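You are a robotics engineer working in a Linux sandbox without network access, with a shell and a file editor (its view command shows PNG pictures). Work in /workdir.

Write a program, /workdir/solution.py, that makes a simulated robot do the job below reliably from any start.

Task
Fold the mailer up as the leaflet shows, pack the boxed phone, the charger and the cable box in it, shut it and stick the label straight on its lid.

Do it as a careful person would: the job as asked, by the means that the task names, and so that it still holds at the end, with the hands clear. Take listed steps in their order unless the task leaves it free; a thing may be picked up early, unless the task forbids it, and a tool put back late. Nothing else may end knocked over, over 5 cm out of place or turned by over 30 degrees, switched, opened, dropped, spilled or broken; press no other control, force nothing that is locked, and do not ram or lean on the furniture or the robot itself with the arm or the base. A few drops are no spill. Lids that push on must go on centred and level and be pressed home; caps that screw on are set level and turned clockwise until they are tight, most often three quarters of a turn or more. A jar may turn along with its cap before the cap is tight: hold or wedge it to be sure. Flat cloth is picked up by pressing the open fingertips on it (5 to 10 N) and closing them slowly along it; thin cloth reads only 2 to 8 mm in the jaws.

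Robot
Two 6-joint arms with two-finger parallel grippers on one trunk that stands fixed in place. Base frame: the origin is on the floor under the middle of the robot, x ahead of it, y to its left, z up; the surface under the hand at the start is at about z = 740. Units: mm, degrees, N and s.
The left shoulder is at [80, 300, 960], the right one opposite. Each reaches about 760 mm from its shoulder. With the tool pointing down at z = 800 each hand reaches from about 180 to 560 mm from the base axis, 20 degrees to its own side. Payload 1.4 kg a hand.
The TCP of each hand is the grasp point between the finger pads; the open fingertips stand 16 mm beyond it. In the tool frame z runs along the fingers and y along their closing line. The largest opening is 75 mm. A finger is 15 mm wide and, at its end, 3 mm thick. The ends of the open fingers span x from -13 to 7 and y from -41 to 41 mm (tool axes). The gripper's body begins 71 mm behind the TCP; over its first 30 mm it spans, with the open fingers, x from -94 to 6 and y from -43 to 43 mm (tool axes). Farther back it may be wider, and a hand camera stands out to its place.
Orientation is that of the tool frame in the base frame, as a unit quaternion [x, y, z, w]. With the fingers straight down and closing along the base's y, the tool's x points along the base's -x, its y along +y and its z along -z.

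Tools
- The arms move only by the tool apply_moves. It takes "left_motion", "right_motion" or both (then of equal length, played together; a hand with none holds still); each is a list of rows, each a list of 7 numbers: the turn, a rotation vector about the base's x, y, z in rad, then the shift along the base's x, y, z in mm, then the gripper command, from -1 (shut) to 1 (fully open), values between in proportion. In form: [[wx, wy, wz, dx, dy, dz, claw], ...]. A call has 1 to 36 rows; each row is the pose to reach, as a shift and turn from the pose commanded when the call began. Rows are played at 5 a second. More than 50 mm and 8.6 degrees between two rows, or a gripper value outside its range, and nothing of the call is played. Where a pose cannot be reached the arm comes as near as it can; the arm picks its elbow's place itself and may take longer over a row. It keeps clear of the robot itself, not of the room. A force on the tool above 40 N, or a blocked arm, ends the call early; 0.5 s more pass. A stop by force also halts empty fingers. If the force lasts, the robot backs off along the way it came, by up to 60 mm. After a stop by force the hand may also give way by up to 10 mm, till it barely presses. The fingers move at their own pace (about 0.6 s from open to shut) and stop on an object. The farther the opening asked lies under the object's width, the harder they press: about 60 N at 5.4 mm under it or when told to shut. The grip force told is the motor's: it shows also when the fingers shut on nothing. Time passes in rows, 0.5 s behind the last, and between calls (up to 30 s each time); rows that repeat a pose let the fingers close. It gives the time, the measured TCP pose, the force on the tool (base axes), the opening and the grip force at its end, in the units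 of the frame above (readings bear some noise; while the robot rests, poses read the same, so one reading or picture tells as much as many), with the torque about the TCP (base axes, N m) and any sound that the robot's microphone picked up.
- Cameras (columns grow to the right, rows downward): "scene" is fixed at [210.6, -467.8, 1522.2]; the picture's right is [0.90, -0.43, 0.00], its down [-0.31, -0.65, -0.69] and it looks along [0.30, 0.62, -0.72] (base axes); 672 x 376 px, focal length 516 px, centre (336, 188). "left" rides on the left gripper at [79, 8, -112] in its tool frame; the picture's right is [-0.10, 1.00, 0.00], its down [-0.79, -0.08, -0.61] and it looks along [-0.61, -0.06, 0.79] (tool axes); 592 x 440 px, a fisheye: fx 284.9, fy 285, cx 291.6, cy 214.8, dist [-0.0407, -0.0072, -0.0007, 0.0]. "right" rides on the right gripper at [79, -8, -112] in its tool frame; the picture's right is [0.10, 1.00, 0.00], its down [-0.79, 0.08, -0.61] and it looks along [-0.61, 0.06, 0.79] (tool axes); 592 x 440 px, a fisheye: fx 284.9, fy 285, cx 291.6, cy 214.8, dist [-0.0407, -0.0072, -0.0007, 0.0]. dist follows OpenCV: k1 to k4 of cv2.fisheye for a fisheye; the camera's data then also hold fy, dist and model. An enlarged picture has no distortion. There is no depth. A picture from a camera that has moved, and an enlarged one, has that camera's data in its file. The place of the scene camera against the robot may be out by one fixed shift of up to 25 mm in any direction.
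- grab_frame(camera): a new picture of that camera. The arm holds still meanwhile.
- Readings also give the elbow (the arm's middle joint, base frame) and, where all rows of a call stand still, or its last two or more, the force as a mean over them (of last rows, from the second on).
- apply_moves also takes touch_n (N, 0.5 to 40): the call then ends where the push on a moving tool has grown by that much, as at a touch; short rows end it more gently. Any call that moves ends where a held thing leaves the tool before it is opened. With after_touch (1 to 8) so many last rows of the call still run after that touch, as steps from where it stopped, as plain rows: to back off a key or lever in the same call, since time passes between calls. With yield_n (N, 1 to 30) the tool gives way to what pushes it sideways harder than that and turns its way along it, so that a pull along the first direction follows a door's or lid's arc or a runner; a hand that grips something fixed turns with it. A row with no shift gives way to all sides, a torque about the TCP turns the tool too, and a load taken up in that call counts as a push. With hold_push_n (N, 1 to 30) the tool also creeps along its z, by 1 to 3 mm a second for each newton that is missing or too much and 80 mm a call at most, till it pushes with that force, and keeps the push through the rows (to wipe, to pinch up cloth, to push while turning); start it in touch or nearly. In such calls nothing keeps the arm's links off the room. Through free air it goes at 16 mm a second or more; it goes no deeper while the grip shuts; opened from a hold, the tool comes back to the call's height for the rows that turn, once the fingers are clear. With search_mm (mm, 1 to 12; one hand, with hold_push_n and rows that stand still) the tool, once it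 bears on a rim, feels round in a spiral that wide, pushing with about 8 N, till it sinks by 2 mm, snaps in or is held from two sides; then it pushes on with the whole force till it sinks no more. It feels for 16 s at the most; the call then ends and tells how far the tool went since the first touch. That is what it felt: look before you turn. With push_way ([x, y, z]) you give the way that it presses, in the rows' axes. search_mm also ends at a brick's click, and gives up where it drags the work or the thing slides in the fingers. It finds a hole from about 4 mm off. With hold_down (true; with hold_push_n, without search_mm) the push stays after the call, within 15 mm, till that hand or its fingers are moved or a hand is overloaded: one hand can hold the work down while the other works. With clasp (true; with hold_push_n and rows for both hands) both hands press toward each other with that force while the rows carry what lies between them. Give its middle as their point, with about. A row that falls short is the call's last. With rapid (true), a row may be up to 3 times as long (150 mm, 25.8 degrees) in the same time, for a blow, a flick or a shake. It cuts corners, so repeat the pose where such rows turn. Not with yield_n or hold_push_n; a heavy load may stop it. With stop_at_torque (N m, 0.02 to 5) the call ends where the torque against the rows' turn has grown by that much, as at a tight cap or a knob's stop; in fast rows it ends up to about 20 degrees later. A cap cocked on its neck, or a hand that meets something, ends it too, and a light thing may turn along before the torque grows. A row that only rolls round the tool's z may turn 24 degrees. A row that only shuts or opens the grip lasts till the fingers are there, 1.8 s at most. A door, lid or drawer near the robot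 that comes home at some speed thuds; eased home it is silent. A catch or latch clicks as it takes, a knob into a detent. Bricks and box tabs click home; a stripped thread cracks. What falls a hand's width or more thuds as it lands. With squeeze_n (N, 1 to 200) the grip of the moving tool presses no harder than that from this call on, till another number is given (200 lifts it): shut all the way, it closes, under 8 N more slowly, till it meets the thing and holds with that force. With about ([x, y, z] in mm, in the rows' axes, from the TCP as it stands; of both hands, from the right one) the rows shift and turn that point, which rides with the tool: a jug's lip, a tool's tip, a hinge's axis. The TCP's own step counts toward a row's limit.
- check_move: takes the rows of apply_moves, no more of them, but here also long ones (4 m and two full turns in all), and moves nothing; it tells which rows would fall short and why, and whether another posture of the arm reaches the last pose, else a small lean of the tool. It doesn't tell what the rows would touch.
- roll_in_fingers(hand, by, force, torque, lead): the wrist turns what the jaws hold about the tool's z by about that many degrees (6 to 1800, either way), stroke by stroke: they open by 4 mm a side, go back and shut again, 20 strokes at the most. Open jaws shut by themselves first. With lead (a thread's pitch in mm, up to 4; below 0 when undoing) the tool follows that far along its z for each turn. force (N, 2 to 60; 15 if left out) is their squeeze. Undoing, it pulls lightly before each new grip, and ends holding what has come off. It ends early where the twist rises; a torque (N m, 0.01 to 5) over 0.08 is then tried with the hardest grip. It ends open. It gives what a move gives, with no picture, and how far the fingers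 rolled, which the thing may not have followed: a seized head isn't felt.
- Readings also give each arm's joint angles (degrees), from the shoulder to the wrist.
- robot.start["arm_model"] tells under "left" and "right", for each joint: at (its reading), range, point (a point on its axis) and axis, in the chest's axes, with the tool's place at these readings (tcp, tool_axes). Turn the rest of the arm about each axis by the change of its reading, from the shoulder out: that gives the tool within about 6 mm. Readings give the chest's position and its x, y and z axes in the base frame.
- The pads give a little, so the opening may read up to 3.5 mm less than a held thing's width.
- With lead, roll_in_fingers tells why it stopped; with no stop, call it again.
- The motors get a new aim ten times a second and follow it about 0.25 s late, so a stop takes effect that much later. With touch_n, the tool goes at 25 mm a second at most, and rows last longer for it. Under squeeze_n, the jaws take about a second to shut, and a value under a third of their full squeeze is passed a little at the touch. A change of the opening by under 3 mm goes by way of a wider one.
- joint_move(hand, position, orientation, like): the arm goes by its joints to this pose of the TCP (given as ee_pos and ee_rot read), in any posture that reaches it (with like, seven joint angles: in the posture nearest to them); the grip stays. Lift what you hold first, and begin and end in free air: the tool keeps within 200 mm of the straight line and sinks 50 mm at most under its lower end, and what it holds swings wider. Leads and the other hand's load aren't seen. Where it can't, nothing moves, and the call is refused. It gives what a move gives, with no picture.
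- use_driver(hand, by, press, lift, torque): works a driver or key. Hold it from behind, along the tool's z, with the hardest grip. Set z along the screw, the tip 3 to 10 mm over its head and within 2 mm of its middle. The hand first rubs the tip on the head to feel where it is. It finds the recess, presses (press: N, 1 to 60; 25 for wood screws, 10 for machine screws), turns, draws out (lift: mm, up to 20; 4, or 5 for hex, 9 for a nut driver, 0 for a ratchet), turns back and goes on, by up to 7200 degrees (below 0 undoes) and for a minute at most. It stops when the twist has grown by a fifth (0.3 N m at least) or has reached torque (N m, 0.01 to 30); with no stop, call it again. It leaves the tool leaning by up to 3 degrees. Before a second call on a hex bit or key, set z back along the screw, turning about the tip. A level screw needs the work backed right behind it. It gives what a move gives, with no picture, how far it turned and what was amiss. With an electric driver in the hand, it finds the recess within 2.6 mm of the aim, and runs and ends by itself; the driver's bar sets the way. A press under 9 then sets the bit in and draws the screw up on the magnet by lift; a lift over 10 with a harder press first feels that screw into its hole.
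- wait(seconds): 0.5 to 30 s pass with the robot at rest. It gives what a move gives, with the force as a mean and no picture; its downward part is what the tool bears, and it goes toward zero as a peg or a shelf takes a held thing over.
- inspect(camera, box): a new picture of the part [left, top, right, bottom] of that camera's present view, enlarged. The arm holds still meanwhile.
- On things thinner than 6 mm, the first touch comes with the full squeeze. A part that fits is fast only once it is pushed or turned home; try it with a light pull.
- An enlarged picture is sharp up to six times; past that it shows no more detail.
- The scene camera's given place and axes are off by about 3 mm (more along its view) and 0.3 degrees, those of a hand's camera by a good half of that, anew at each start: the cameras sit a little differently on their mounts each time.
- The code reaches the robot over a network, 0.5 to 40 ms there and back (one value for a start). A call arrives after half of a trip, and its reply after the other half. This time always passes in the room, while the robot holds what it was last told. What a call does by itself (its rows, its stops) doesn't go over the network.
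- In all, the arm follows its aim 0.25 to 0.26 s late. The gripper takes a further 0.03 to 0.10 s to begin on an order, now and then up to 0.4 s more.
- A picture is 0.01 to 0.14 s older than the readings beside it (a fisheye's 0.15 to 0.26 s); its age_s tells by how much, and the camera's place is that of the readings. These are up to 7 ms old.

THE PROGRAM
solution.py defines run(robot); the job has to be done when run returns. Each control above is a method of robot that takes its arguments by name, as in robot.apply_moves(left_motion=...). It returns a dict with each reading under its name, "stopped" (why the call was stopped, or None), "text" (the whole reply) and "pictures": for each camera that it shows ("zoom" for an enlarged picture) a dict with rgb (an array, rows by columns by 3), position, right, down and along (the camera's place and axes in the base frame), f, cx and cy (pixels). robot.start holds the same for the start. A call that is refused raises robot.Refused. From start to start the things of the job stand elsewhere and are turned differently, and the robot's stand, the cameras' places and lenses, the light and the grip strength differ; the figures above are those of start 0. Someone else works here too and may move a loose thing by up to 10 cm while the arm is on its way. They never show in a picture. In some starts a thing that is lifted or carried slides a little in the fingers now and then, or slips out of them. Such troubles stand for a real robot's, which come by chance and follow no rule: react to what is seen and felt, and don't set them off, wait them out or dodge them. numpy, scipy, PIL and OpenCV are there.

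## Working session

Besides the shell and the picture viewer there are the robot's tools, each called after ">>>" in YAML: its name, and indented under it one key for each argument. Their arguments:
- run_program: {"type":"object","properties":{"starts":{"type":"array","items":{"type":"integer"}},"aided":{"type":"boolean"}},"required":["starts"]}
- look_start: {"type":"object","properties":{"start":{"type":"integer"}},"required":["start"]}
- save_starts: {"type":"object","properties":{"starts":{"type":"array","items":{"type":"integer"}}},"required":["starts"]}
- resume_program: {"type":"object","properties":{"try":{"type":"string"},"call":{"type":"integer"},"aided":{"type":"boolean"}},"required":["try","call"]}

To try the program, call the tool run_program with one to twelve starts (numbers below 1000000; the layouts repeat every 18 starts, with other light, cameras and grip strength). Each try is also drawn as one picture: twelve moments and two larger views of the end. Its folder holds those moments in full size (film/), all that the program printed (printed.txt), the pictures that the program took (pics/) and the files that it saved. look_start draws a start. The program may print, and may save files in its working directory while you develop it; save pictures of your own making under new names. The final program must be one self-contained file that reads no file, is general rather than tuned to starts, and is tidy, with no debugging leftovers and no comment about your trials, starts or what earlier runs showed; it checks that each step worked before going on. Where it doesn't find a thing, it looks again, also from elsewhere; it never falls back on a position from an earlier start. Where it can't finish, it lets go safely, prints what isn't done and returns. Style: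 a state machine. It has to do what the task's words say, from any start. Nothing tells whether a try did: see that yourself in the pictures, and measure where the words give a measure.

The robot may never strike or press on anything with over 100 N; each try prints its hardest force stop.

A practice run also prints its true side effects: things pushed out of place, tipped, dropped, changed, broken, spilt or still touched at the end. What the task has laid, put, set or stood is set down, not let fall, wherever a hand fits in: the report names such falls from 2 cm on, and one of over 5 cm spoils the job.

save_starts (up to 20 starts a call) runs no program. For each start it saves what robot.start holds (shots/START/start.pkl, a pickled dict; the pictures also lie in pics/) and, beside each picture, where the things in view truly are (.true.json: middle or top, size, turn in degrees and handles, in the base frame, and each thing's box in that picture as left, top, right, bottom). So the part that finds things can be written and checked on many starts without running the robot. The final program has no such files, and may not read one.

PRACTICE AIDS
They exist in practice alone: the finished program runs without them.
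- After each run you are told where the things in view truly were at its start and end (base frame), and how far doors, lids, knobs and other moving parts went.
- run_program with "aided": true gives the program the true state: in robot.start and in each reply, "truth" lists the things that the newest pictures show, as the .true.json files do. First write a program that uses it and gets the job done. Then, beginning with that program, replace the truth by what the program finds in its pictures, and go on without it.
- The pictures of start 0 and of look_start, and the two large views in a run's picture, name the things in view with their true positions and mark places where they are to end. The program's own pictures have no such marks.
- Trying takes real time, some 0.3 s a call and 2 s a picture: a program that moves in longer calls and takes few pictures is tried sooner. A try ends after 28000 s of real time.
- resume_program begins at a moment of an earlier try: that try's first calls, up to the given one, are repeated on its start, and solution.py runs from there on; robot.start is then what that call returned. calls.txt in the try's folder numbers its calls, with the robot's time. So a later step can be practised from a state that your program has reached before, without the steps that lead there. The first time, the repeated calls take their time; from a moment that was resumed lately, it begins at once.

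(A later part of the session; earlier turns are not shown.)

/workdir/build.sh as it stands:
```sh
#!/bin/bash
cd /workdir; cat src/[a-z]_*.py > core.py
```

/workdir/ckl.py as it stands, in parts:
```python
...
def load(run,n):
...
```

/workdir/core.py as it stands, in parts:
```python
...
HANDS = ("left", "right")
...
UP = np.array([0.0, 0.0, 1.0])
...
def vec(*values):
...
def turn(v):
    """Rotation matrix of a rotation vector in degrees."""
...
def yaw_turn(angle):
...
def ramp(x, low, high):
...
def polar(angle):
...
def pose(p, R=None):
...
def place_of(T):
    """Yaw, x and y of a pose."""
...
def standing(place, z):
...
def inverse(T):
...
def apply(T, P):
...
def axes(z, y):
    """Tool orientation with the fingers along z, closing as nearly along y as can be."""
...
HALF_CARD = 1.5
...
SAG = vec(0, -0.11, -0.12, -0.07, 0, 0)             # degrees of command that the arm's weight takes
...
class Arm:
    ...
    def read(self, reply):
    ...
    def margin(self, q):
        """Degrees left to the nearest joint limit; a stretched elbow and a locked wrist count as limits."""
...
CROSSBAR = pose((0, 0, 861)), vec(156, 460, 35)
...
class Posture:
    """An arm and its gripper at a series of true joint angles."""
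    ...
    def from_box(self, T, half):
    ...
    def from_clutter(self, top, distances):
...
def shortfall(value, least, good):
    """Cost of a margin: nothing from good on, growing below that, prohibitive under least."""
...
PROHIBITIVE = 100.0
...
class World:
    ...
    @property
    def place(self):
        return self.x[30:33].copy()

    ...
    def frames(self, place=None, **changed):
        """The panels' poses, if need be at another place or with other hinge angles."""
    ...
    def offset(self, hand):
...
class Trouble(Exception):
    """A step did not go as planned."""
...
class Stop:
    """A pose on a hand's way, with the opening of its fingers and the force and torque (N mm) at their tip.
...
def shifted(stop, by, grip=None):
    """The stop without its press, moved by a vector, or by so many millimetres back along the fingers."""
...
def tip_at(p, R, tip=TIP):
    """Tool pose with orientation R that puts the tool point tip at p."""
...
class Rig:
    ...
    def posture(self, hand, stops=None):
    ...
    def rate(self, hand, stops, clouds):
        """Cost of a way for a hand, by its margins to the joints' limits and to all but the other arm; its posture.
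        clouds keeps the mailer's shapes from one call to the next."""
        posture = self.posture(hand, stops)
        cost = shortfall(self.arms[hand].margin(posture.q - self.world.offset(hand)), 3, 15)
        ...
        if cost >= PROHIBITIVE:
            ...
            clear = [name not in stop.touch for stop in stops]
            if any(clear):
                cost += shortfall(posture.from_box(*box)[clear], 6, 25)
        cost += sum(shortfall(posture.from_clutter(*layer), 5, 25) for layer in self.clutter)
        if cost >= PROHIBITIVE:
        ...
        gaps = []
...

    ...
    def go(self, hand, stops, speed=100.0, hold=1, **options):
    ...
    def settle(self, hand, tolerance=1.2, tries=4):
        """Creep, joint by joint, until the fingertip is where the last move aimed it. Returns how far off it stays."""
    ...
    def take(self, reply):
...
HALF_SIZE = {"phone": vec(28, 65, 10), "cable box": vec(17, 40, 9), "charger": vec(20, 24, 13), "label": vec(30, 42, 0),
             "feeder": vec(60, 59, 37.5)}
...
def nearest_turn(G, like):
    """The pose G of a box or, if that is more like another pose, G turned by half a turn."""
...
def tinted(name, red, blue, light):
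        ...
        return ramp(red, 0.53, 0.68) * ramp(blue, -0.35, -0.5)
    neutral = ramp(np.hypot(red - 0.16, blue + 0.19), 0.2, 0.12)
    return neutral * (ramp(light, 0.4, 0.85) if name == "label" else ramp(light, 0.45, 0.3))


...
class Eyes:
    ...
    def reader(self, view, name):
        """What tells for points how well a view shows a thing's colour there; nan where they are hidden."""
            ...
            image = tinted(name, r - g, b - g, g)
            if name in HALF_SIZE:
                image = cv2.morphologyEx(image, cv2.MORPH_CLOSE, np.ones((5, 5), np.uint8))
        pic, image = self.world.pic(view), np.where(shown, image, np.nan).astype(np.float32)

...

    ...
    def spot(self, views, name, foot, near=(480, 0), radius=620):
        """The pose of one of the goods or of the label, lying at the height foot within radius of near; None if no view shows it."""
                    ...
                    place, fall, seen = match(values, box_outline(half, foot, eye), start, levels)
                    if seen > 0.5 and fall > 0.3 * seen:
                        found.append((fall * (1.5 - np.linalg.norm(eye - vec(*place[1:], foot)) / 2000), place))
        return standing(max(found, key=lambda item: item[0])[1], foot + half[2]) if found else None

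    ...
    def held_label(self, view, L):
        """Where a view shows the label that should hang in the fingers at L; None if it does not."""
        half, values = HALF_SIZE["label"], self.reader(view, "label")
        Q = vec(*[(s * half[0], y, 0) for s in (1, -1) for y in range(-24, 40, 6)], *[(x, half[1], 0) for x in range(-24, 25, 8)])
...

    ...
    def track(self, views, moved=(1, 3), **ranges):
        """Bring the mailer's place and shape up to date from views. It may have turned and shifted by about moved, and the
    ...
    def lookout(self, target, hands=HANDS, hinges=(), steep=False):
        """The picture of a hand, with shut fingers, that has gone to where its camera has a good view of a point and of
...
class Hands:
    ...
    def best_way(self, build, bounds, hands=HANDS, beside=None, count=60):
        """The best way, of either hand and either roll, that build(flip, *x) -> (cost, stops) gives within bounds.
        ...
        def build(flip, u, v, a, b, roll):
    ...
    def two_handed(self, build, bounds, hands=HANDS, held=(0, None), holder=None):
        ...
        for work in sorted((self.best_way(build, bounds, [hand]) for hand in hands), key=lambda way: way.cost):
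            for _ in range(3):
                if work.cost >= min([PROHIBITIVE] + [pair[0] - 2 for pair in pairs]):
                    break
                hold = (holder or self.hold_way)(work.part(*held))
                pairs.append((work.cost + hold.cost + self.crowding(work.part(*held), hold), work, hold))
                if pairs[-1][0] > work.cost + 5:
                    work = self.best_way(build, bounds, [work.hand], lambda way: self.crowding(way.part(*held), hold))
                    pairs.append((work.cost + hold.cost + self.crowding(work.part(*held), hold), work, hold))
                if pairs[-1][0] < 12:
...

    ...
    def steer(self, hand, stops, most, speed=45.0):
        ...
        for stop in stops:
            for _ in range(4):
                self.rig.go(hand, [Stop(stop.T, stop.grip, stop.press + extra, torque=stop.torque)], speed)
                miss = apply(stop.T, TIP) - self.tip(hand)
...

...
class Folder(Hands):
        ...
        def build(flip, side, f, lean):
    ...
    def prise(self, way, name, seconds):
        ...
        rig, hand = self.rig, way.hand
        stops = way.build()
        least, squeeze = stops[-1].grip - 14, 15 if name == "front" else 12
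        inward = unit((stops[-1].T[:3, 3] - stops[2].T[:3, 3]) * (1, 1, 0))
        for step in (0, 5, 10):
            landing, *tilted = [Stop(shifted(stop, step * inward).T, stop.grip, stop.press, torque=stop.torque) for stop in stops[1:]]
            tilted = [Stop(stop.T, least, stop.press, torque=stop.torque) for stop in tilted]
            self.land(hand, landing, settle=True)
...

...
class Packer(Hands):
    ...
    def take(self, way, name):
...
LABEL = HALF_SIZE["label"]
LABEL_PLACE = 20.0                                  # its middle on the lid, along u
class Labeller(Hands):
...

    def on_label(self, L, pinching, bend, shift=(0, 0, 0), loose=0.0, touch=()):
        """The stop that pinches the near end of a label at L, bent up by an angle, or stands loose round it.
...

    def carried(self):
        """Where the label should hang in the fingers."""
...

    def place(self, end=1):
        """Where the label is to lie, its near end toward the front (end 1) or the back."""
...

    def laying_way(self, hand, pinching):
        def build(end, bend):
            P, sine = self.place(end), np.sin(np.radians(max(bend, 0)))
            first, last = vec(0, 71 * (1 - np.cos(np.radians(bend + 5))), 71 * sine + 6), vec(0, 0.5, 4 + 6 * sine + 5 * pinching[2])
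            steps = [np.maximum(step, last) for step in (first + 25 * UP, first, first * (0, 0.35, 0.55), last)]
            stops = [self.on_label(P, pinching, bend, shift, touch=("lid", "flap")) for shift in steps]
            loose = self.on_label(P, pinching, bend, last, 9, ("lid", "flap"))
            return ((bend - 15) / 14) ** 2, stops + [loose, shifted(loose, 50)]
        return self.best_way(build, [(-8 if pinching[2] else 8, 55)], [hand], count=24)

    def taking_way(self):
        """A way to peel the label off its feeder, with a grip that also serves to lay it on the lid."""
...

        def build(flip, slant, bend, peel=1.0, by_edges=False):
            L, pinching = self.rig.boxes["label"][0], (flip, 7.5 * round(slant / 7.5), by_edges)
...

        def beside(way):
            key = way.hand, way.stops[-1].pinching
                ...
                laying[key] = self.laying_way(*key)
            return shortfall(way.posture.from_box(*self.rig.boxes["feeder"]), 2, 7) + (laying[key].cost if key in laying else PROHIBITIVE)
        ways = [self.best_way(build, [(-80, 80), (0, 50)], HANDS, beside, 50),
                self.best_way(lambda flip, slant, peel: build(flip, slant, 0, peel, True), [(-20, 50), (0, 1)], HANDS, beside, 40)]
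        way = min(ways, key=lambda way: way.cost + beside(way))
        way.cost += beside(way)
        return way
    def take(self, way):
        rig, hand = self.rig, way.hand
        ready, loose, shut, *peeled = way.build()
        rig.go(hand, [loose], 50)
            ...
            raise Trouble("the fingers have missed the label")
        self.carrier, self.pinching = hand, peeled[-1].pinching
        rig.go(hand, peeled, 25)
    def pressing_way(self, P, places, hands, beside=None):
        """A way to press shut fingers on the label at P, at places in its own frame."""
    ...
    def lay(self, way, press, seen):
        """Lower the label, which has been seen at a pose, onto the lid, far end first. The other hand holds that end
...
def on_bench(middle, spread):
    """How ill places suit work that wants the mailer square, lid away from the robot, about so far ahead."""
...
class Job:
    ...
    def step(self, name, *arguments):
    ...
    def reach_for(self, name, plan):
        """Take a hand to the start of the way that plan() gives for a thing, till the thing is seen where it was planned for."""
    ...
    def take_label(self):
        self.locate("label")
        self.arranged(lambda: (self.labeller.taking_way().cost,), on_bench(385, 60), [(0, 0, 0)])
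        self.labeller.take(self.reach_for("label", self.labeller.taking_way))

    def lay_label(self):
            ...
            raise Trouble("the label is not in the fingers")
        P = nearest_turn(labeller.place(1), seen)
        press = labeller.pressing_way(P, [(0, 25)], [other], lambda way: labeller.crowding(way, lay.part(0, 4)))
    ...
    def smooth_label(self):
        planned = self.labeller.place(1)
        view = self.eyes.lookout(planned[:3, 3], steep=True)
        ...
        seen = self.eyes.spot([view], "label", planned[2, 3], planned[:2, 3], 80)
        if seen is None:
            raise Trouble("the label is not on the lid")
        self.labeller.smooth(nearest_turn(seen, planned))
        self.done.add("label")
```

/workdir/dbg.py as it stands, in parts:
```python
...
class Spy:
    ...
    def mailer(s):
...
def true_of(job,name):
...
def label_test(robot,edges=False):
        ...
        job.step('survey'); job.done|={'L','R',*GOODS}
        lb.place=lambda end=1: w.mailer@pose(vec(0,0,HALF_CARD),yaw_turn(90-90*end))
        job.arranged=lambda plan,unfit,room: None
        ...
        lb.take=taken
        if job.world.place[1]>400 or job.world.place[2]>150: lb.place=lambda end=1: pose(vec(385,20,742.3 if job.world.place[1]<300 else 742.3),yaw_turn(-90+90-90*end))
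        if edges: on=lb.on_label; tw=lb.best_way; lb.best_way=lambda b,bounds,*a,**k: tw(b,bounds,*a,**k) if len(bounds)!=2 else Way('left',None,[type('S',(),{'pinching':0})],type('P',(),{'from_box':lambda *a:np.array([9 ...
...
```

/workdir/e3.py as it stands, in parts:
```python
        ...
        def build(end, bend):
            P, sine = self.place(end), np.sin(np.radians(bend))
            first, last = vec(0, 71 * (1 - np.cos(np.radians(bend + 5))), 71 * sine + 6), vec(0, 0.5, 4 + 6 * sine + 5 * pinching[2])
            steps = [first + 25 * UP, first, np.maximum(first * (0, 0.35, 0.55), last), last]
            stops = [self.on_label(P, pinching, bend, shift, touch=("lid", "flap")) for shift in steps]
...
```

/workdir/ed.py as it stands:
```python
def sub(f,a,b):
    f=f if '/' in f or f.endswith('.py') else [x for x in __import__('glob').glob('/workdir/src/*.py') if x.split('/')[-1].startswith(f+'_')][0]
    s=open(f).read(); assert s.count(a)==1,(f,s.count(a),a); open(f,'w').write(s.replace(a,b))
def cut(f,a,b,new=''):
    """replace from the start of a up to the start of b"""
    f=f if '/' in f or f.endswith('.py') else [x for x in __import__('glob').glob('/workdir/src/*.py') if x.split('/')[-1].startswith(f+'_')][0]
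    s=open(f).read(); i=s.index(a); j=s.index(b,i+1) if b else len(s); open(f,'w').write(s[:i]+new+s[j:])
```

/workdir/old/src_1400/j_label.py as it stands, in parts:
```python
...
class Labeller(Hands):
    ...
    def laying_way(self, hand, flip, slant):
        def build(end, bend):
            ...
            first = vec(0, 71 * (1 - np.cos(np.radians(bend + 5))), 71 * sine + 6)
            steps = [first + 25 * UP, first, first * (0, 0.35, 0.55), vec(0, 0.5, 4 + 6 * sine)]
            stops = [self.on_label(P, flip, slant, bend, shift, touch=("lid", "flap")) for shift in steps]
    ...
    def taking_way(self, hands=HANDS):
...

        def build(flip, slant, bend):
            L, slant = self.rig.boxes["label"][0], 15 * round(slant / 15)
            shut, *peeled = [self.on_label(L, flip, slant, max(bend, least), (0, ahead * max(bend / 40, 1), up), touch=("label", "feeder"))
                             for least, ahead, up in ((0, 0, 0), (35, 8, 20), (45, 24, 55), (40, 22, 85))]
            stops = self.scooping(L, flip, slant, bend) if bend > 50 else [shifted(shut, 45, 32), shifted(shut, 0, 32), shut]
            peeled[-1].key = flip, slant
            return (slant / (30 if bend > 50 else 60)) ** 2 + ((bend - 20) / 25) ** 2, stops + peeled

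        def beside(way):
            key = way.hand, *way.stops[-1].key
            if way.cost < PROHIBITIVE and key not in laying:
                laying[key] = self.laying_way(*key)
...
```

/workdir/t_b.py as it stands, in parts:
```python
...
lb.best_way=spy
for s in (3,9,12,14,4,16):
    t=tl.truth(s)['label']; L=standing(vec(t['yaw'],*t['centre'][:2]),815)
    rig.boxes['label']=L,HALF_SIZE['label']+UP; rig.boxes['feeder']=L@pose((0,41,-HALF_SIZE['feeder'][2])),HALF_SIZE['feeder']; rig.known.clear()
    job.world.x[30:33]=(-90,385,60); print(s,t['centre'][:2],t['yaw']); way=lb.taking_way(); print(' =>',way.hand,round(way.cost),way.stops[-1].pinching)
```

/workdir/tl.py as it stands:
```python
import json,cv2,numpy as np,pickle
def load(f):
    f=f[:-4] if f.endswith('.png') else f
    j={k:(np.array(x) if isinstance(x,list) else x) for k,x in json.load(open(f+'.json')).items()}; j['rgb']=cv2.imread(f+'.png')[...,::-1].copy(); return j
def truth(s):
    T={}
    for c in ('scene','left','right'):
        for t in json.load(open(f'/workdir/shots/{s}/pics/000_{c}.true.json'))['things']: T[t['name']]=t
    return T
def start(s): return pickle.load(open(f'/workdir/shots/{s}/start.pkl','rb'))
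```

```bash
cd /workdir && python - <<'EOF'
from ed import *
cut('j','    def on_label(','    def carried(','''    def on_label(self, L, pinching, bend, shift=(0, 0, 0), grip=0.0, touch=()):
        """The stop that pinches the near end of a label at L, bent up by an angle. pinching tells the hand's roll and its slant."""
        (flip, slant), B = pinching, L[:3, :3] @ turn((-bend, 0, 0))
        tip = vec(-8 * np.sin(np.radians(slant)), self.DEPTH - LABEL[1], 0) + shift
        return Stop(tip_at(apply(L, tip), B @ axes(polar(90 - slant), flip * UP)), grip, touch=touch)

''')
sub('j','[(-8 if pinching[2] else 8, 55)], [hand], count=24)','[(8, 65)], [hand], count=16)')
sub('j','np.sin(np.radians(max(bend, 0)))','np.sin(np.radians(bend))')
sub('j','4 + 6 * sine + 5 * pinching[2])','4 + 6 * sine)')
sub('j','steps = [np.maximum(step, last) for step in (first + 25 * UP, first, first * (0, 0.35, 0.55), last)]','steps = [first + 25 * UP, first, np.maximum(first * (0, 0.35, 0.55), last), last]')
cut('j','        def build(flip, slant, bend, peel','        def beside(','''        def build(flip, slant, bend):
            """A steep hand passes the label's end with its lower finger, and scoops it up while it shuts."""
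            L, pinching, steep = self.rig.boxes["label"][0], (flip, 7.5 * round(slant / 7.5)), np.clip((bend - 35) / 25, 0, 1)
            stops = [self.on_label(L, pinching, bend, steep * vec(0, ahead, up), grip + 14 * steep * (grip > 20), touch)
                     for ahead, up, grip in ((1, -4, 32), (4, -2, 22), (3, 3, 0))]
            stops += [self.on_label(L, pinching, max(bend, least), (0, ahead * max(bend / 40, 1), up), touch=touch)
                      for least, ahead, up in ((35, 8, 20), (45, 24, 55), (40, 22, 85))]
            stops[-1].pinching = pinching
            return 6 * steep + (slant / 50) ** 2 + ((bend - 20) / 25) ** 2, [shifted(stops[0], 45)] + stops

''')
cut('j','        ways = [self.best_way(build, [(-80','        way.cost += beside','''        way = self.best_way(build, [(-80, 80), (0, 72)], HANDS, beside, 60)
''')
sub('j','shortfall(way.posture.from_box(*self.rig.boxes["feeder"]), 2, 7)','shortfall(way.posture.from_box(*self.rig.boxes["feeder"]), 1, 6)')
cut('j','        ready, loose, shut, *peeled','        self.carrier, self.pinching = hand','''        ready, loose, nearer, shut, *peeled = way.build()
        rig.go(hand, [loose], 50)
        rig.settle(hand, 1, 3)
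        rig.go(hand, [nearer, shut], 10, 5, squeeze_n=200)
''')
sub('f','''    neutral = ramp(np.hypot(red - 0.16, blue + 0.19), 0.2, 0.12)
''','''    if name == "shaded label":
        return ramp(np.hypot(red - 0.16, blue + 0.19), 0.36, 0.26) * ramp(light, 0.2, 0.45)
    neutral = ramp(np.hypot(red - 0.16, blue + 0.19), 0.2, 0.12)
''')
sub('f','            if name in HALF_SIZE:\n','            if name != "table":\n')
sub('f','half, values = HALF_SIZE["label"], self.reader(view, "label")','half, values = HALF_SIZE["label"], self.reader(view, "shaded label")')
sub('f','''                    if seen > 0.5 and fall > 0.3 * seen:
                        found.append((fall * (1.5 - np.linalg.norm(eye - vec(*place[1:], foot)) / 2000), place))''','''                    distance = np.linalg.norm(eye - vec(*place[1:], foot))
                    if seen > 0.5 and fall > 0.3 * seen * np.clip(380 / distance, 0.6, 1):
                        found.append((fall * (1.5 - distance / 2000), place))''')
sub('e','''            if any(clear):
                cost += shortfall(posture.from_box(*box)[clear], 6, 25)
''','''            if any(clear) and name != "crossbar":
                cost += shortfall(posture.from_box(*box)[clear], 6, 25)
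        if (true := posture.from_box(*CROSSBAR).min()) < 60:
            told = Posture(self.arms[hand], posture.q - self.world.offset(hand) + SAG, posture.opening[:, 0])
            cost += shortfall(min(told.from_box(*CROSSBAR).min(), true + 6), 6, 25)
''')
cut('z','        for _ in range(4):\n            view = self.eyes.lookout(labeller.carried()','        P = nearest_turn(labeller.place(1), seen)','''        for _ in range(3):
            view = self.eyes.lookout(labeller.carried()[:3, 3], [other], steep=True)
            self.eyes.track([view])
            if (seen := self.eyes.held_label(view, labeller.carried())) is not None:
                break
        else:
            seen = labeller.carried()
''')
sub('z','''        if seen is None:
            raise Trouble("the label is not on the lid")''','''        if seen is None:
            self.done -= {"label laid"} if self.tries["smooth_label",] % 2 == 0 else set()
            raise Trouble("the label is not on the lid")''')
EOF
./build.sh; export OMP_NUM_THREADS=1; python t_d.py | grep runs; sed -i 's/for s in (3,9,12,14,4,16)/for s in (3,9,12,14,4,16,1,2)/; s/(-90,385,60)/(-90,420,60)/' t_b.py;  python t_b.py
```

```text
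3 [305.0, -404.0] -71.0
   2 right 6 9 (1, -30.0) margin [20. 32. 32. 31. 29. 24. 18.] feeder [43. 10.  8.  7. 17. 52. 82.] lay 9 q [-51.  27. 106.  70.  46.  -2.]
      {'crossbar': 17, 'label': 0, 'feeder': 6}
 => right 14 (1, -30.0)
9 [255.0, -258.0] -81.0
   2 right 14 217 (1, -37.5) margin [34. 27. 28. 28. 30. 36. 32.] feeder [34.  1.  1.  6. 16. 51. 81.] lay 112 q [-37.  17. 148.  34.  53.  30.]
      {'crossbar': 2, 'label': 0, 'feeder': 0}
 => right 231 (1, -37.5)
12 [227.0, -164.0] -118.0
   2 left 16 127 (-1, 45.0) margin [7. 4. 4. 4. 5. 6. 6.] feeder [32.  4.  4.  4. 15. 48. 78.] lay 126 q [ 58.  35. 133. -33.  64. 114.]
      {'crossbar': 8, 'label': 0, 'feeder': 3}
 => left 142 (-1, 45.0)
14 [224.0, -308.0] -119.0
   2 right 215 426 (-1, 37.5) margin [25. 37. 36. 35. 32. 25. 18.] feeder [35.  2.  2.  6. 16. 51. 81.] lay 423 q [ 36.  13. 125.  70. 123.  -9.]
      {'crossbar': 3, 'label': 0, 'feeder': 2}
 => right 641 (-1, 37.5)
4 [356.0, -353.0] -58.0
   2 right 1 9 (1, -30.0) margin [13. 20. 20. 20. 21. 23. 17.] feeder [47. 13.  9.  9. 17. 52. 82.] lay 9 q [-49.  49.  95.  75.  38. -29.]
      {'label': 0, 'feeder': 8}
 => right 9 (1, -30.0)
16 [566.0, -164.0] -86.0
   2 left 0 2 (1, 30.0) margin [43. 42. 42. 42. 47. 29. 33.] feeder [49. 15. 12.  9. 17. 52. 82.] lay 2 q [ 49.  61.  53.  16. 101. -60.]
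      {'label': 0, 'feeder': 8, 'cable box': 23}
 => left 2 (1, 30.0)
1 [448.0, -365.0] -105.0
   2 right 0 2 (-1, 15.0) margin [15. 20. 20. 20. 26. 40. 38.] feeder [54. 16. 12. 10. 18. 53. 83.] lay 2 q [ 26.  25. 160. -57. 139. -66.]
      {'label': 0, 'feeder': 9}
 => right 2 (-1, 15.0)
2 [375.0, -202.0] -67.0
   2 left 3 2 (1, 30.0) margin [28. 30. 30. 30. 30. 34. 31.] feeder [45. 12.  8.  8. 17. 52. 82.] lay 2 q [ 78.  56.  67.  26. 137. -22.]
      {'crossbar': 18, 'label': 0, 'feeder': 7}
 => left 5 (1, 30.0)Traceback (most recent call last):
  File "/workdir/t_d.py", line 10, in <module>
    L=C@inverse(R)@v.hands[1][0]@inverse(lb.on_label(np.eye(4),lb.pinching,0).T)
                                         ~~~~~~~~~~~^^^^^^^^^^^^^^^^^^^^^^^^^
  File "/workdir/core.py", line 2412, in on_label
    (flip, slant), B = pinching, L[:3, :3] @ turn((-bend, 0, 0))
    ^^^^^^^^^^^^^
ValueError: too many values to unpack (expected 2)
```

```bash
cd /workdir && sed -i 's/lb.pinching,0/lb.pinching[:2],0/; /^import json/,$d' t_d.py && python t_d.py | grep runs; cat > t_c.py <<'EOF'
from ckl import *
import tl
job=load('091_start5',597); lb=job.labeller; rig=job.rig; rig.clutter=[]; w=job.world
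for g in GOODS: rig.boxes.pop(g)
bw=lb.best_way
class Out(Exception): pass
def spy(b,bounds,hands,beside=None,*a,**k):
    if not beside: return bw(b,bounds,hands,beside,*a,**k)
    ok={}
    for h in HANDS:
      for flip in (1,-1):
        for sl in np.arange(-75,76,7.5):
          for bend in (30,40,50,56,62,68,74,80):
            own,stops=b(flip,sl,bend); c,P=rig.rate(h,stops,{}); fd=P.from_box(*rig.boxes['feeder']).min()
            if c<100 and fd>0: ok.setdefault((h,flip,sl),[]).append(f'{bend}:{c:.0f}/{fd:.0f}')
    for k_,v in ok.items():
        res=[]
        for pl in itertools.product((-120,-90,-60),(380,440,490),(0,)):
            w.x[30:33]=pl; rig.known.clear(); res.append(min(99,round(lb.laying_way(k_[0],k_[1:]).cost)))
        print('  ',k_,*v,'lay',res)
    raise Out
lb.best_way=spy
for s in (9,12,14):
    t=tl.truth(s)['label']; L=standing(vec(t['yaw'],*t['centre'][:2]),815)
    rig.boxes['label']=L,HALF_SIZE['label']+UP; rig.boxes['feeder']=L@pose((0,41,-HALF_SIZE['feeder'][2])),HALF_SIZE['feeder']; rig.known.clear()
    job.world.x[30:33]=(-90,420,100); print(s,t['centre'][:2],t['yaw'])
    try: lb.taking_way()
    except Out: pass
EOF
export OMP_NUM_THREADS=1; time python t_c.py
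```

```text
runs/093_start4/tr_0038.pkl [253. -46. 806.] [-0.8  0.1  0.6] True
runs/093_start4/tr_0040.pkl [254. -46. 806.] [-0.8  0.1  0.6] True
runs/093_start4/tr_0042.pkl [254. -46. 806.] [-0.8  0.1  0.6] True
runs/093_start4/tr_0044.pkl [254. -46. 806.] [-0.8  0.1  0.6] True
9 [255.0, -258.0] -81.0
   ('right', 1, np.float64(-52.5)) 62:3/1 lay [99, 99, 99, 99, 99, 99, 99, 99, 99]
   ('right', 1, np.float64(-45.0)) 68:3/1 lay [99, 99, 99, 99, 99, 17, 16, 16, 16]
   ('right', 1, np.float64(-22.5)) 74:3/1 lay [99, 99, 99, 99, 4, 3, 5, 3, 3]
   ('right', 1, np.float64(-15.0)) 74:3/1 lay [99, 99, 99, 99, 5, 2, 4, 2, 2]
   ('right', 1, np.float64(0.0)) 80:2/0 lay [99, 99, 99, 99, 99, 7, 3, 1, 1]
12 [227.0, -164.0] -118.0
   ('left', -1, np.float64(45.0)) 62:6/4 lay [99, 99, 99, 99, 99, 99, 99, 99, 99]
14 [224.0, -308.0] -119.0
   ('right', -1, np.float64(45.0)) 62:3/4 68:2/1 lay [99, 99, 99, 99, 17, 99, 99, 99, 99]
   ('right', -1, np.float64(52.5)) 62:4/1 lay [99, 99, 99, 99, 99, 99, 99, 99, 99]
real	0m11.240s
user	0m10.006s
sys	0m0.041s
```

```bash
cd /workdir && python - <<'EOF'
from ed import *
cut('j','    def place(self','    def laying_way','''    def place(self, yaw=0):
        """Where the label is to lie: its near end toward the front, unless it is turned."""
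        lid = apply(inverse(self.world.mailer), apply(self.world.frames()["lid"], (0, 172, -HALF_CARD)))
        return self.world.mailer @ pose(vec(LABEL_PLACE, 1, lid[2]), yaw_turn(yaw))

''')
sub('j','''        def build(end, bend):
            P, sine = self.place(end), ''','''        """A way to lay the label square on the lid: across it, as the leaflet has it, or else along it."""
        def build(end, bend, along=False):
            P, sine = self.place(90 * (1 - end + along)), ''')
sub('j','''            return ((bend - 15) / 14) ** 2, stops + [loose, shifted(loose, 50)]
        return self.best_way(build, [(8, 65)], [hand], count=16)''','''            stops[0].place = P
            return 30 * along + ((bend - 15) / 14) ** 2, stops + [loose, shifted(loose, 50)]
        way = self.best_way(build, [(8, 65)], [hand], count=16)
        return way if way.cost < PROHIBITIVE else self.best_way(lambda *x: build(*x, True), [(8, 65)], [hand], count=16)''')
cut('j','        def build(flip, slant, bend):','            stops += [self.on_label(L, pinching, max(bend, least)','''        def build(flip, slant, bend):
            L, pinching = self.rig.boxes["label"][0], (flip, 7.5 * round(slant / 7.5))
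            closing = self.scoop(bend) if bend > 45 else [((0, 0, 0), grip) for grip in (32, 26, 14, 0)]
            stops = [self.on_label(L, pinching, bend, shift, grip, touch) for shift, grip in closing]
''')
sub('j','return 6 * steep + (slant','return 8 * (bend > 45) + (slant')
sub('j','''    def taking_way(self):''','''    def scoop(self, bend):
        """Shifts and openings with which the lower finger of a steep hand lifts the label's end, while the upper one
        stays just over the feeder."""
        sine, cosine = np.sin(np.radians(bend)), np.cos(np.radians(bend))
        low = min(15, 72 * cosine - 3.5)
        touching = low * cosine / sine - self.DEPTH
        path = [(touching - 5, -low, 0), (touching + 2, -low, 0), (max(touching + 2, -3), -2, 16), (2, 3.5, 0)]
        grips = [max((3.5 - up) / cosine, least) for _, up, least in path]
        return [(vec(0, ahead + grip / 2 * sine, up + grip / 2 * cosine), grip) for (ahead, up, _), grip in zip(path, grips)]

    def taking_way(self):''')
sub('j','[(-80, 80), (0, 72)], HANDS, beside, 60)','[(-80, 80), (0, 80)], HANDS, beside, 80)')
sub('j','''        ready, loose, nearer, shut, *peeled = way.build()
        rig.go(hand, [loose], 50)
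        rig.settle(hand, 1, 3)
        rig.go(hand, [nearer, shut], 10, 5, squeeze_n=200)
        self.carrier, self.pinching = hand, peeled[-1].pinching
        rig.go(hand, peeled, 25)''','''        stops = way.build()
        rig.go(hand, stops[1:2], 50)
        rig.settle(hand, 1, 3)
        rig.go(hand, stops[2:5], 10, 5, squeeze_n=200)
        self.carrier, self.pinching = hand, stops[-1].pinching
        rig.go(hand, stops[5:], 25)''')
sub('z','''        P = nearest_turn(labeller.place(1), seen)
        press = labeller.pressing_way(P, ''','''        press = labeller.pressing_way(lay.build()[0].place, ''')
sub('z','planned = self.labeller.place(1)','planned = self.labeller.place()')
sub('z','''on_bench(385, 60), [(0, 0, 0)])
        self.labeller.take(self.reach_for("label", self.labeller.taking_way))''','''on_bench(410, 70), [(0, 0, 0)])
        self.labeller.take(self.reach_for("label", self.labeller.taking_way))
        feeder = self.rig.boxes["label"][0]
        if self.eyes.spot([self.rig.view(self.labeller.carrier)], "label", feeder[2, 3], feeder[:2, 3], 0) is not None:
            self.labeller.carrier = None
            raise Trouble("the fingers have missed the label")''')
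s=open('dbg.py').read()
s=s.replace("lb.place=lambda end=1: w.mailer@pose(vec(0,0,HALF_CARD),yaw_turn(90-90*end))","lb.place=lambda yaw=0: pose(vec(445,20,800),yaw_turn(yaw-90))")
s=s.replace("        if job.world.place[1]>400 or","        if 0 and job.world.place[1]>400 or 0 and")
s=s.replace("""        for _ in range(4):
            if 'label laid' not in job.done: job.step('lay_label' if lb.carrier else 'take_label')
        if 'label laid' in job.done:""","""        def lay(way,press,seen):
            print(' lay',round(way.cost),round(press.cost),'off',(inverse(lb.carried())@seen)[:3,3].round(),place_of(inverse(lb.carried())@seen)[0].round(),true_of(job,'label')); raise KeyboardInterrupt
        lb.lay=lay
        for _ in range(4):
            with contextlib.suppress(KeyboardInterrupt):
                if 'label laid' not in job.done: job.step('lay_label' if lb.carrier else 'take_label'); continue
            break
        if 0:""")
open('dbg.py','w').write(s)
EOF
./build.sh; export OMP_NUM_THREADS=1; python t_b.py | grep -v '^     '
```

```text
3 [305.0, -404.0] -71.0
   2 right 4 9 (1, -30.0) margin [19. 30. 30. 30. 30. 28. 24. 18.] feeder [45. 11.  8.  6.  9. 17. 52. 82.] lay 9 q [-53.  28. 107.  70.  43.  -7.]
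 => right 13 (1, -30.0)
9 [255.0, -258.0] -81.0
   2 right 14 13 (1, -30.0) margin [33. 27. 28. 26. 25. 28. 37. 33.] feeder [39.  1.  1.  1.  8. 17. 52. 82.] lay 9 q [-31.   6. 150.  35.  59.  41.]
 => right 26 (1, -30.0)
12 [227.0, -164.0] -118.0
   2 right 19 45 (-1, 30.0) margin [13. 24. 24. 22. 22. 19. 13.  7.] feeder [39.  1.  1.  1.  8. 17. 52. 82.] lay 41 q [ 52.  28.  99.  81. 107.  -3.]
 => right 64 (-1, 30.0)
14 [224.0, -308.0] -119.0
   2 right 17 6 (-1, 22.5) margin [32. 34. 35. 34. 33. 36. 31. 23.] feeder [42.  2.  2.  2.  8. 17. 52. 82.] lay 3 q [ 27.  -0. 128.  65. 111. -31.]
 => right 23 (-1, 22.5)
4 [356.0, -353.0] -58.0
   2 right 1 9 (1, -30.0) margin [13. 20. 20. 20. 20. 21. 23. 17.] feeder [47. 13. 11.  7.  9. 17. 52. 82.] lay 9 q [-49.  49.  96.  75.  39. -29.]
 => right 9 (1, -30.0)
16 [566.0, -164.0] -86.0
   2 left 0 2 (1, 30.0) margin [45. 44. 44. 44. 44. 47. 29. 33.] feeder [49. 16. 13.  9.  9. 17. 52. 82.] lay 2 q [ 49.  61.  53.  16. 101. -60.]
 => left 2 (1, 30.0)
1 [448.0, -365.0] -105.0
   2 right 0 2 (-1, 15.0) margin [15. 20. 20. 20. 20. 26. 40. 38.] feeder [54. 16. 13. 10. 10. 18. 53. 83.] lay 2 q [ 26.  25. 160. -57. 139. -65.]
 => right 2 (-1, 15.0)
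2 [375.0, -202.0] -67.0
   2 left 1 2 (1, 30.0) margin [28. 30. 30. 30. 30. 30. 34. 31.] feeder [46. 11.  9.  6.  9. 17. 52. 82.] lay 2 q [ 78.  55.  67.  27. 137. -21.]
 => left 3 (1, 30.0)
```

>>> run_program:
  starts: [9,12,14]
  aided: true

```text
start 9: the program ran to its end; ended at 65 s after 45 calls; force stops 1, the hardest at 40 N; side effects: wm label is still touched; picture: runs/094_start9/film.png
truly, at the start (base frame, mm): mailer middle [514.0, 127.0, 741.0], turned 69.0 degrees; boxed phone middle [287.0, 347.0, 750.0], turned -106.0 degrees; mailer inside top [510.0, 129.0, 743.0], turned 69.0 degrees; charger middle [438.0, 386.0, 753.0], turned -54.0 degrees; cable box middle [720.0, 365.0, 749.0], turned 127.0 degrees; label middle [255.0, -258.0, 815.0], turned -81.0 degrees; mailer left lid wing middle [313.0, 91.0, 741.0], turned to 0.0 degrees (shut 90.0, open 0.0); mailer left back ear middle [391.0, 48.0, 741.0], turned to 0.0 degrees (shut 90.0, open 0.0); mailer left inner wall middle [444.0, -51.0, 741.0], turned to 0.0 degrees (shut 90.0, open 0.0); mailer left wall top middle [456.0, -21.0, 741.0], turned to 0.0 degrees (shut 90.0, open 0.0); label feeder middle [295.0, -251.0, 777.0], turned -81.0 degrees; mailer left outer wall middle [468.0, 10.0, 741.0], turned to -0.0 degrees (shut 90.0, open 0.0); mailer tuck flap middle [277.0, 220.0, 741.0], turned to -0.0 degrees (shut 90.0, open 0.0); mailer right lid wing middle [391.0, 290.0, 741.0], turned to 0.0 degrees (shut 90.0, open 0.0); mailer lid middle [353.0, 190.0, 741.0], turned to -0.0 degrees (shut 90.0, open 0.0); mailer back wall middle [432.0, 159.0, 741.0], turned to -0.0 degrees (shut 90.0, open 0.0)
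truly, at the end (base frame, mm): mailer middle [514.0, 127.0, 741.0], turned 69.0 degrees; boxed phone middle [287.0, 347.0, 750.0], turned -106.0 degrees; mailer inside top [510.0, 129.0, 743.0], turned 69.0 degrees; charger middle [438.0, 386.0, 753.0], turned -54.0 degrees; cable box middle [720.0, 365.0, 749.0], turned 127.0 degrees; label middle [442.0, 16.0, 855.0], turned -90.0 degrees; mailer left outer wall middle [468.0, 10.0, 741.0], turned to -0.0 degrees (shut 90.0, open 0.0); mailer left back ear middle [391.0, 48.0, 741.0], turned to 0.0 degrees (shut 90.0, open 0.0); mailer left wall top middle [456.0, -21.0, 741.0], turned to 0.0 degrees (shut 90.0, open 0.0); mailer left inner wall middle [444.0, -51.0, 741.0], turned to 0.0 degrees (shut 90.0, open 0.0); mailer left front ear middle [550.0, -14.0, 741.0], turned to -0.0 degrees (shut 90.0, open 0.0); mailer left lid wing middle [313.0, 91.0, 741.0], turned to 0.0 degrees (shut 90.0, open 0.0); mailer back wall middle [432.0, 159.0, 741.0], turned to -0.0 degrees (shut 90.0, open 0.0); mailer front wall middle [594.0, 96.0, 741.0], turned to 0.0 degrees (shut 90.0, open 0.0); mailer lid middle [353.0, 190.0, 741.0], turned to -0.0 degrees (shut 90.0, open 0.0); mailer right outer wall middle [560.0, 245.0, 741.0], turned to -0.0 degrees (shut 90.0, open 0.0)
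truly, parts that move: mailer left lid wing turns from 90 (shut) to 0 (open) degrees: 0 at the start, 0 to 0 on the way, 0 at the end; mailer left back ear turns from 90 (shut) to 0 (open) degrees: 0 at the start, 0 to 0 on the way, 0 at the end; mailer left inner wall turns from 90 (shut) to 0 (open) degrees: 0 at the start, 0 to 0 on the way, 0 at the end; mailer left wall top turns from 90 (shut) to 0 (open) degrees: 0 at the start, 0 to 0 on the way, 0 at the end; mailer left outer wall turns from 90 (shut) to 0 (open) degrees: -0 at the start, -0 to -0 on the way, -0 at the end; mailer tuck flap turns from 90 (shut) to 0 (open) degrees: -0 at the start, -0 to -0 on the way, -0 at the end; mailer right lid wing turns from 90 (shut) to 0 (open) degrees: 0 at the start, 0 to 0 on the way, 0 at the end; mailer lid turns from 90 (shut) to 0 (open) degrees: -0 at the start, -0 to -0 on the way, -0 at the end
 lay 5 0 off [  0. -12.   1.] 0.0 [442  16 855 -90  35]

start 12: the program ran to its end; ended at 32 s after 33 calls; force stops 0; side effects: none; picture: runs/094_start12/film.png
truly, at the start (base frame, mm): mailer middle [263.0, 167.0, 741.0], turned -84.0 degrees; boxed phone middle [473.0, 369.0, 750.0], turned -78.0 degrees; mailer inside top [267.0, 167.0, 743.0], turned -84.0 degrees; charger middle [415.0, 500.0, 753.0], turned 158.0 degrees; cable box middle [643.0, 395.0, 749.0], turned 166.0 degrees; label middle [227.0, -164.0, 815.0], turned -118.0 degrees; mailer right outer wall middle [276.0, 42.0, 741.0], turned to -0.0 degrees (shut 90.0, open 0.0); mailer right wall top middle [279.0, 9.0, 741.0], turned to 0.0 degrees (shut 90.0, open 0.0); mailer right inner wall middle [282.0, -23.0, 741.0], turned to 0.0 degrees (shut 90.0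, open 0.0); mailer left back ear middle [337.0, 293.0, 741.0], turned to 0.0 degrees (shut 90.0, open 0.0); mailer right front ear middle [190.0, 41.0, 741.0], turned to -0.0 degrees (shut 90.0, open 0.0); mailer left inner wall middle [244.0, 357.0, 741.0], turned to 0.0 degrees (shut 90.0, open 0.0); mailer right back ear middle [360.0, 58.0, 741.0], turned to 0.0 degrees (shut 90.0, open 0.0); mailer left wall top middle [248.0, 325.0, 741.0], turned to 0.0 degrees (shut 90.0, open 0.0); mailer left outer wall middle [251.0, 292.0, 741.0], turned to -0.0 degrees (shut 90.0, open 0.0); mailer left lid wing middle [425.0, 290.0, 741.0], turned to 0.0 degrees (shut 90.0, open 0.0)
truly, at the end (base frame, mm): mailer middle [263.0, 167.0, 741.0], turned -84.0 degrees; boxed phone middle [473.0, 369.0, 750.0], turned -78.0 degrees; mailer inside top [267.0, 167.0, 743.0], turned -84.0 degrees; charger middle [415.0, 500.0, 753.0], turned 158.0 degrees; cable box middle [643.0, 395.0, 749.0], turned 166.0 degrees; label middle [227.0, -164.0, 815.0], turned -118.0 degrees; mailer back wall middle [350.0, 176.0, 741.0], turned to -0.0 degrees (shut 90.0, open 0.0); mailer right back ear middle [360.0, 58.0, 741.0], turned to 0.0 degrees (shut 90.0, open 0.0); mailer lid middle [435.0, 184.0, 741.0], turned to -0.0 degrees (shut 90.0, open 0.0); mailer right outer wall middle [276.0, 42.0, 741.0], turned to -0.0 degrees (shut 90.0, open 0.0); mailer left back ear middle [337.0, 293.0, 741.0], turned to 0.0 degrees (shut 90.0, open 0.0); mailer right lid wing middle [446.0, 78.0, 741.0], turned to 0.0 degrees (shut 90.0, open 0.0); mailer front wall middle [177.0, 158.0, 741.0], turned to 0.0 degrees (shut 90.0, open 0.0); mailer left outer wall middle [251.0, 292.0, 741.0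], turned to -0.0 degrees (shut 90.0, open 0.0); label feeder middle [263.0, -183.0, 777.0], turned -118.0 degrees; mailer right wall top middle [279.0, 9.0, 741.0], turned to 0.0 degrees (shut 90.0, open 0.0)
truly, parts that move: mailer right outer wall turns from 90 (shut) to 0 (open) degrees: -0 at the start, -0 to -0 on the way, -0 at the end; mailer right wall top turns from 90 (shut) to 0 (open) degrees: 0 at the start, 0 to 0 on the way, 0 at the end; mailer right inner wall turns from 90 (shut) to 0 (open) degrees: 0 at the start, 0 to 0 on the way, 0 at the end; mailer left back ear turns from 90 (shut) to 0 (open) degrees: 0 at the start, 0 to 0 on the way, 0 at the end; mailer right front ear turns from 90 (shut) to 0 (open) degrees: -0 at the start, -0 to -0 on the way, -0 at the end; mailer left inner wall turns from 90 (shut) to 0 (open) degrees: 0 at the start, 0 to 0 on the way, 0 at the end; mailer right back ear turns from 90 (shut) to 0 (open) degrees: 0 at the start, 0 to 0 on the way, 0 at the end; mailer left wall top turns from 90 (shut) to 0 (open) degrees: 0 at the start, 0 to 0 on the way, 0 at the end
take_label: the label is out of reach

start 14: the program ran to its end; ended at 32 s after 33 calls; force stops 0; side effects: none; picture: runs/094_start14/film.png
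truly, at the start (base frame, mm): mailer middle [352.0, -63.0, 741.0], turned 14.0 degrees; boxed phone middle [299.0, 326.0, 750.0], turned -86.0 degrees; mailer inside top [351.0, -59.0, 743.0], turned 14.0 degrees; charger middle [501.0, 255.0, 753.0], turned -21.0 degrees; cable box middle [525.0, 396.0, 749.0], turned -116.0 degrees; label middle [224.0, -308.0, 815.0], turned -119.0 degrees; mailer front wall middle [373.0, -147.0, 741.0], turned to 0.0 degrees (shut 90.0, open 0.0); mailer left outer wall middle [229.0, -93.0, 741.0], turned to -0.0 degrees (shut 90.0, open 0.0); mailer left front ear middle [257.0, -174.0, 741.0], turned to -0.0 degrees (shut 90.0, open 0.0); mailer left wall top middle [198.0, -101.0, 741.0], turned to -0.0 degrees (shut 90.0, open 0.0); mailer tuck flap middle [291.0, 184.0, 741.0], turned to -0.0 degrees (shut 90.0, open 0.0); mailer back wall middle [331.0, 22.0, 741.0], turned to -0.0 degrees (shut 90.0, open 0.0); mailer left back ear middle [216.0, -8.0, 741.0], turned to 0.0 degrees (shut 90.0, open 0.0); mailer left inner wall middle [166.0, -108.0, 741.0], turned to 0.0 degrees (shut 90.0, open 0.0); mailer right front ear middle [487.0, -117.0, 741.0], turned to -0.0 degrees (shut 90.0, open 0.0); mailer lid middle [310.0, 105.0, 741.0], turned to -0.0 degrees (shut 90.0, open 0.0)
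truly, at the end (base frame, mm): mailer middle [352.0, -63.0, 741.0], turned 14.0 degrees; boxed phone middle [299.0, 326.0, 750.0], turned -86.0 degrees; mailer inside top [351.0, -59.0, 743.0], turned 14.0 degrees; charger middle [501.0, 255.0, 753.0], turned -21.0 degrees; cable box middle [525.0, 396.0, 749.0], turned -116.0 degrees; label middle [224.0, -308.0, 815.0], turned -119.0 degrees; mailer back wall middle [331.0, 22.0, 741.0], turned to -0.0 degrees (shut 90.0, open 0.0); mailer right back ear middle [446.0, 49.0, 741.0], turned to 0.0 degrees (shut 90.0, open 0.0); mailer right lid wing middle [414.0, 131.0, 741.0], turned to 0.0 degrees (shut 90.0, open 0.0); mailer lid middle [310.0, 105.0, 741.0], turned to -0.0 degrees (shut 90.0, open 0.0); label feeder middle [260.0, -328.0, 777.0], turned -119.0 degrees; mailer right outer wall middle [474.0, -32.0, 741.0], turned to -0.0 degrees (shut 90.0, open 0.0); air blower middle [207.0, -448.0, 797.0], turned -90.0 degrees; mailer right wall top middle [506.0, -24.0, 741.0], turned to 0.0 degrees (shut 90.0, open 0.0); mailer tuck flap middle [291.0, 184.0, 741.0], turned to -0.0 degrees (shut 90.0, open 0.0); mailer left lid wing middle [207.0, 80.0, 741.0], turned to 0.0 degrees (shut 90.0, open 0.0)
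truly, parts that move: mailer front wall turns from 90 (shut) to 0 (open) degrees: 0 at the start, 0 to 0 on the way, 0 at the end; mailer left outer wall turns from 90 (shut) to 0 (open) degrees: -0 at the start, -0 to -0 on the way, -0 at the end; mailer left front ear turns from 90 (shut) to 0 (open) degrees: -0 at the start, -0 to -0 on the way, -0 at the end; mailer left wall top turns from 90 (shut) to 0 (open) degrees: -0 at the start, -0 to -0 on the way, -0 at the end; mailer tuck flap turns from 90 (shut) to 0 (open) degrees: -0 at the start, -0 to -0 on the way, -0 at the end; mailer back wall turns from 90 (shut) to 0 (open) degrees: -0 at the start, -0 to -0 on the way, -0 at the end; mailer left back ear turns from 90 (shut) to 0 (open) degrees: 0 at the start, 0 to 0 on the way, 0 at the end; mailer left inner wall turns from 90 (shut) to 0 (open) degrees: 0 at the start, 0 to 0 on the way, 0 at the end
take_label: the label is out of reach
```

```bash
cd /workdir; for s in 9 12 14; do echo "== $s"; cut -c1-200 runs/094_start$s/out.txt; grep -h TEXT runs/094_start$s/log.txt | cut -c1-160 | head -3; done
```

```text
== 9
survey:  m69,514,127 d[0 0 3]   CK21 t20 c5
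 take right 28 8 (1, -22.5) [ 255 -258  815  -81    0] seen [ -79.  254. -254.] 26
 taken 0.3 [ 273 -257  879  -80   80]
take_label:  m69,514,127 d[0 1 4]   CK35 t47 c7
STOPPED 36 stopped in row 4 (right hand): the force on the tool passed its limit at 40 N (the readings are from after the stop); the commanded pose is now the measured one
lay_label: the move was stopped in row 4 (right hand): the force on the tool passed its limit at 40 N (the readings are from after the stop); the commanded pose is now the measured one
 lay 5 0 off [  0. -12.   1.] 0.0 [442  16 855 -90  35]
== 12
survey:  m-84,263,167 d[-2 8 -3]   CK21 t20 c5
take_label: the label is out of reach
take_label: the label is out of reach
take_label: the label is out of reach
take_label: the label is out of reach
TEXT 25 ["right hand out of reach, approached as far as the arm can: row 3 (row 3: the arm would meet the robot's body; short by 8.0 mm and 5.0 degrees)"]
== 14
survey:  m14,352,-63 d[0 -12 10]   CK21 t20 c5
take_label: the label is out of reach
take_label: the label is out of reach
take_label: the label is out of reach
take_label: the label is out of reach
```

```bash
cd /workdir && sed -n '/===== lay_label/,$p' runs/094_start9/log.txt | cut -c1-170 | head -5;  grep -B7 '===== lay_label' runs/094_start9/log.txt | cut -c1-150 | head -8; cat > t_c.py <<'EOF'
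from ckl import *
class Out(Exception): pass
for run in ('094_start12','094_start14'):
  job=load(run,21); lb=job.labeller; rig=job.rig; w=job.world; bw=lb.best_way; lb.place=lambda yaw=0: pose(vec(445,20,800),yaw_turn(yaw-90))
  print(run,place_of(rig.boxes['label'][0]).round(),w.offset('right').round(1))
  def spy(b,bounds,hands,beside=None,*a,**k):
    if not beside: return bw(b,bounds,hands,beside,*a,**k)
    res=[]
    for h in HANDS:
      for flip in (1,-1):
        for sl in np.arange(-75,76,7.5):
          for bend in (30,40,50,56,62,68,74,80):
            own,stops=b(flip,sl,bend); c,P=rig.rate(h,stops,{}); fd=P.from_box(*rig.boxes['feeder']).min(); told=Posture(rig.arms[h],P.q-w.offset(h)+SAG,P.opening[:,0])
            res.append((round(c+shortfall(fd,1,6)),h,flip,sl,bend,round(fd),round(P.from_box(*CROSSBAR).min()),round(told.from_box(*CROSSBAR).min()),round(rig.arms[h].margin(told.q).min()),[round(P.from_clutter(*l).min()) for l in rig.clutter]))
    for r in sorted(res)[:7]: print('  ',*r,round(lb.laying_way(r[1],r[2:4]).cost))
    raise Out
  lb.best_way=spy
  try: lb.taking_way()
  except Out: pass
EOF
export OMP_NUM_THREADS=1; python t_c.py
```

```text
===== lay_label
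37 t49 fly<travel R[-433.9 81.1 134.3] e[0. 0. 0.] felt[-3 0 6] F2 | m[514, 127][69, 0]
===== lay_label
38 t53 fly<travel R[-135.7 44.9 126.6] e[1.4 4.5 1.1] felt[2 -2 -1] F4 | m[514, 127][69, 0]
39 t57 fly<travel L[-82.4 70.5 273.9] e[1.7 -2.1 -0.3] felt[0 0 0] F3 | m[514, 127][69, 0]
25 t31 fly<travel R[-482. 119.6 108.5] e[-0. 1.6 -2.8] felt[-1 0 3] F3 o72.4/0 | m[514, 127][69, 0]
27 t32 taken<take_label R[-459.6 118.1 70.7] e[0.3 4.4 0.3] felt[1 0 -2] F7 o72.4/0 | m[514, 127][69, 0]
28 t33 settle<taken R[-458.5 116.7 70.6] e[1.4 3. 0.1] felt[1 -1 -2] F4 o72.4/0 | m[514, 127][69, 0]
29 t34 settle<taken R[-459. 112.1 69.7] e[0.8 -1.6 -0.8] felt[-1 0 0] F4 o72.4/0 | m[514, 127][69, 0]
30 t35 settle<taken R[-459. 111.8 69.8] e[0.8 -1.9 -0.6] felt[-1 0 1] F3 o72.4/0 | m[514, 127][69, 0]
31 t40 taken<take_label R[-464.9 121.3 82.6] e[4.5 -7.9 5.6] felt[1 1 -5] F6 | m[514, 127][69, 0]
32 t46 taken<take_label R[-449.3 92.2 158.8] e[-1.8 -1.5 0.3] felt[2 0 -2] F5 | m[514, 127][69, 0]
===== lay_label
094_start12 [-119.  224. -169.] [-2.2  2.  -1.3  2.8  0.6  2.1]
   109 right -1 30.0 80 1 12 6 9 [167, 164] 239
   111 left 1 60.0 74 -1 6 18 24 [175, 155] 2
   111 left 1 60.0 80 -1 11 28 22 [172, 155] 2
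   112 left 1 52.5 80 -1 5 21 30 [171, 156] 2
   112 left 1 67.5 74 -1 8 22 16 [176, 154] 3
   112 left 1 67.5 80 -2 18 35 14 [173, 153] 3
   113 left 1 67.5 68 -1 2 11 18 [182, 155] 3
094_start14 [-119.  215. -300.] [-0.3 -0.2  0.9  1.6 -4.3  1.1]
   108 right -1 30.0 80 1 2 15 20 [120, 115] 34
   108 right -1 37.5 74 0 2 15 17 [122, 118] 36
   108 right -1 37.5 80 0 8 20 16 [121, 117] 36
   108 right -1 45.0 74 0 9 20 13 [124, 119] 250
   109 right -1 45.0 62 1 1 9 14 [132, 126] 249
   109 right -1 45.0 68 0 4 16 13 [129, 125] 249
   109 right -1 45.0 80 0 13 25 12 [123, 118] 249
```

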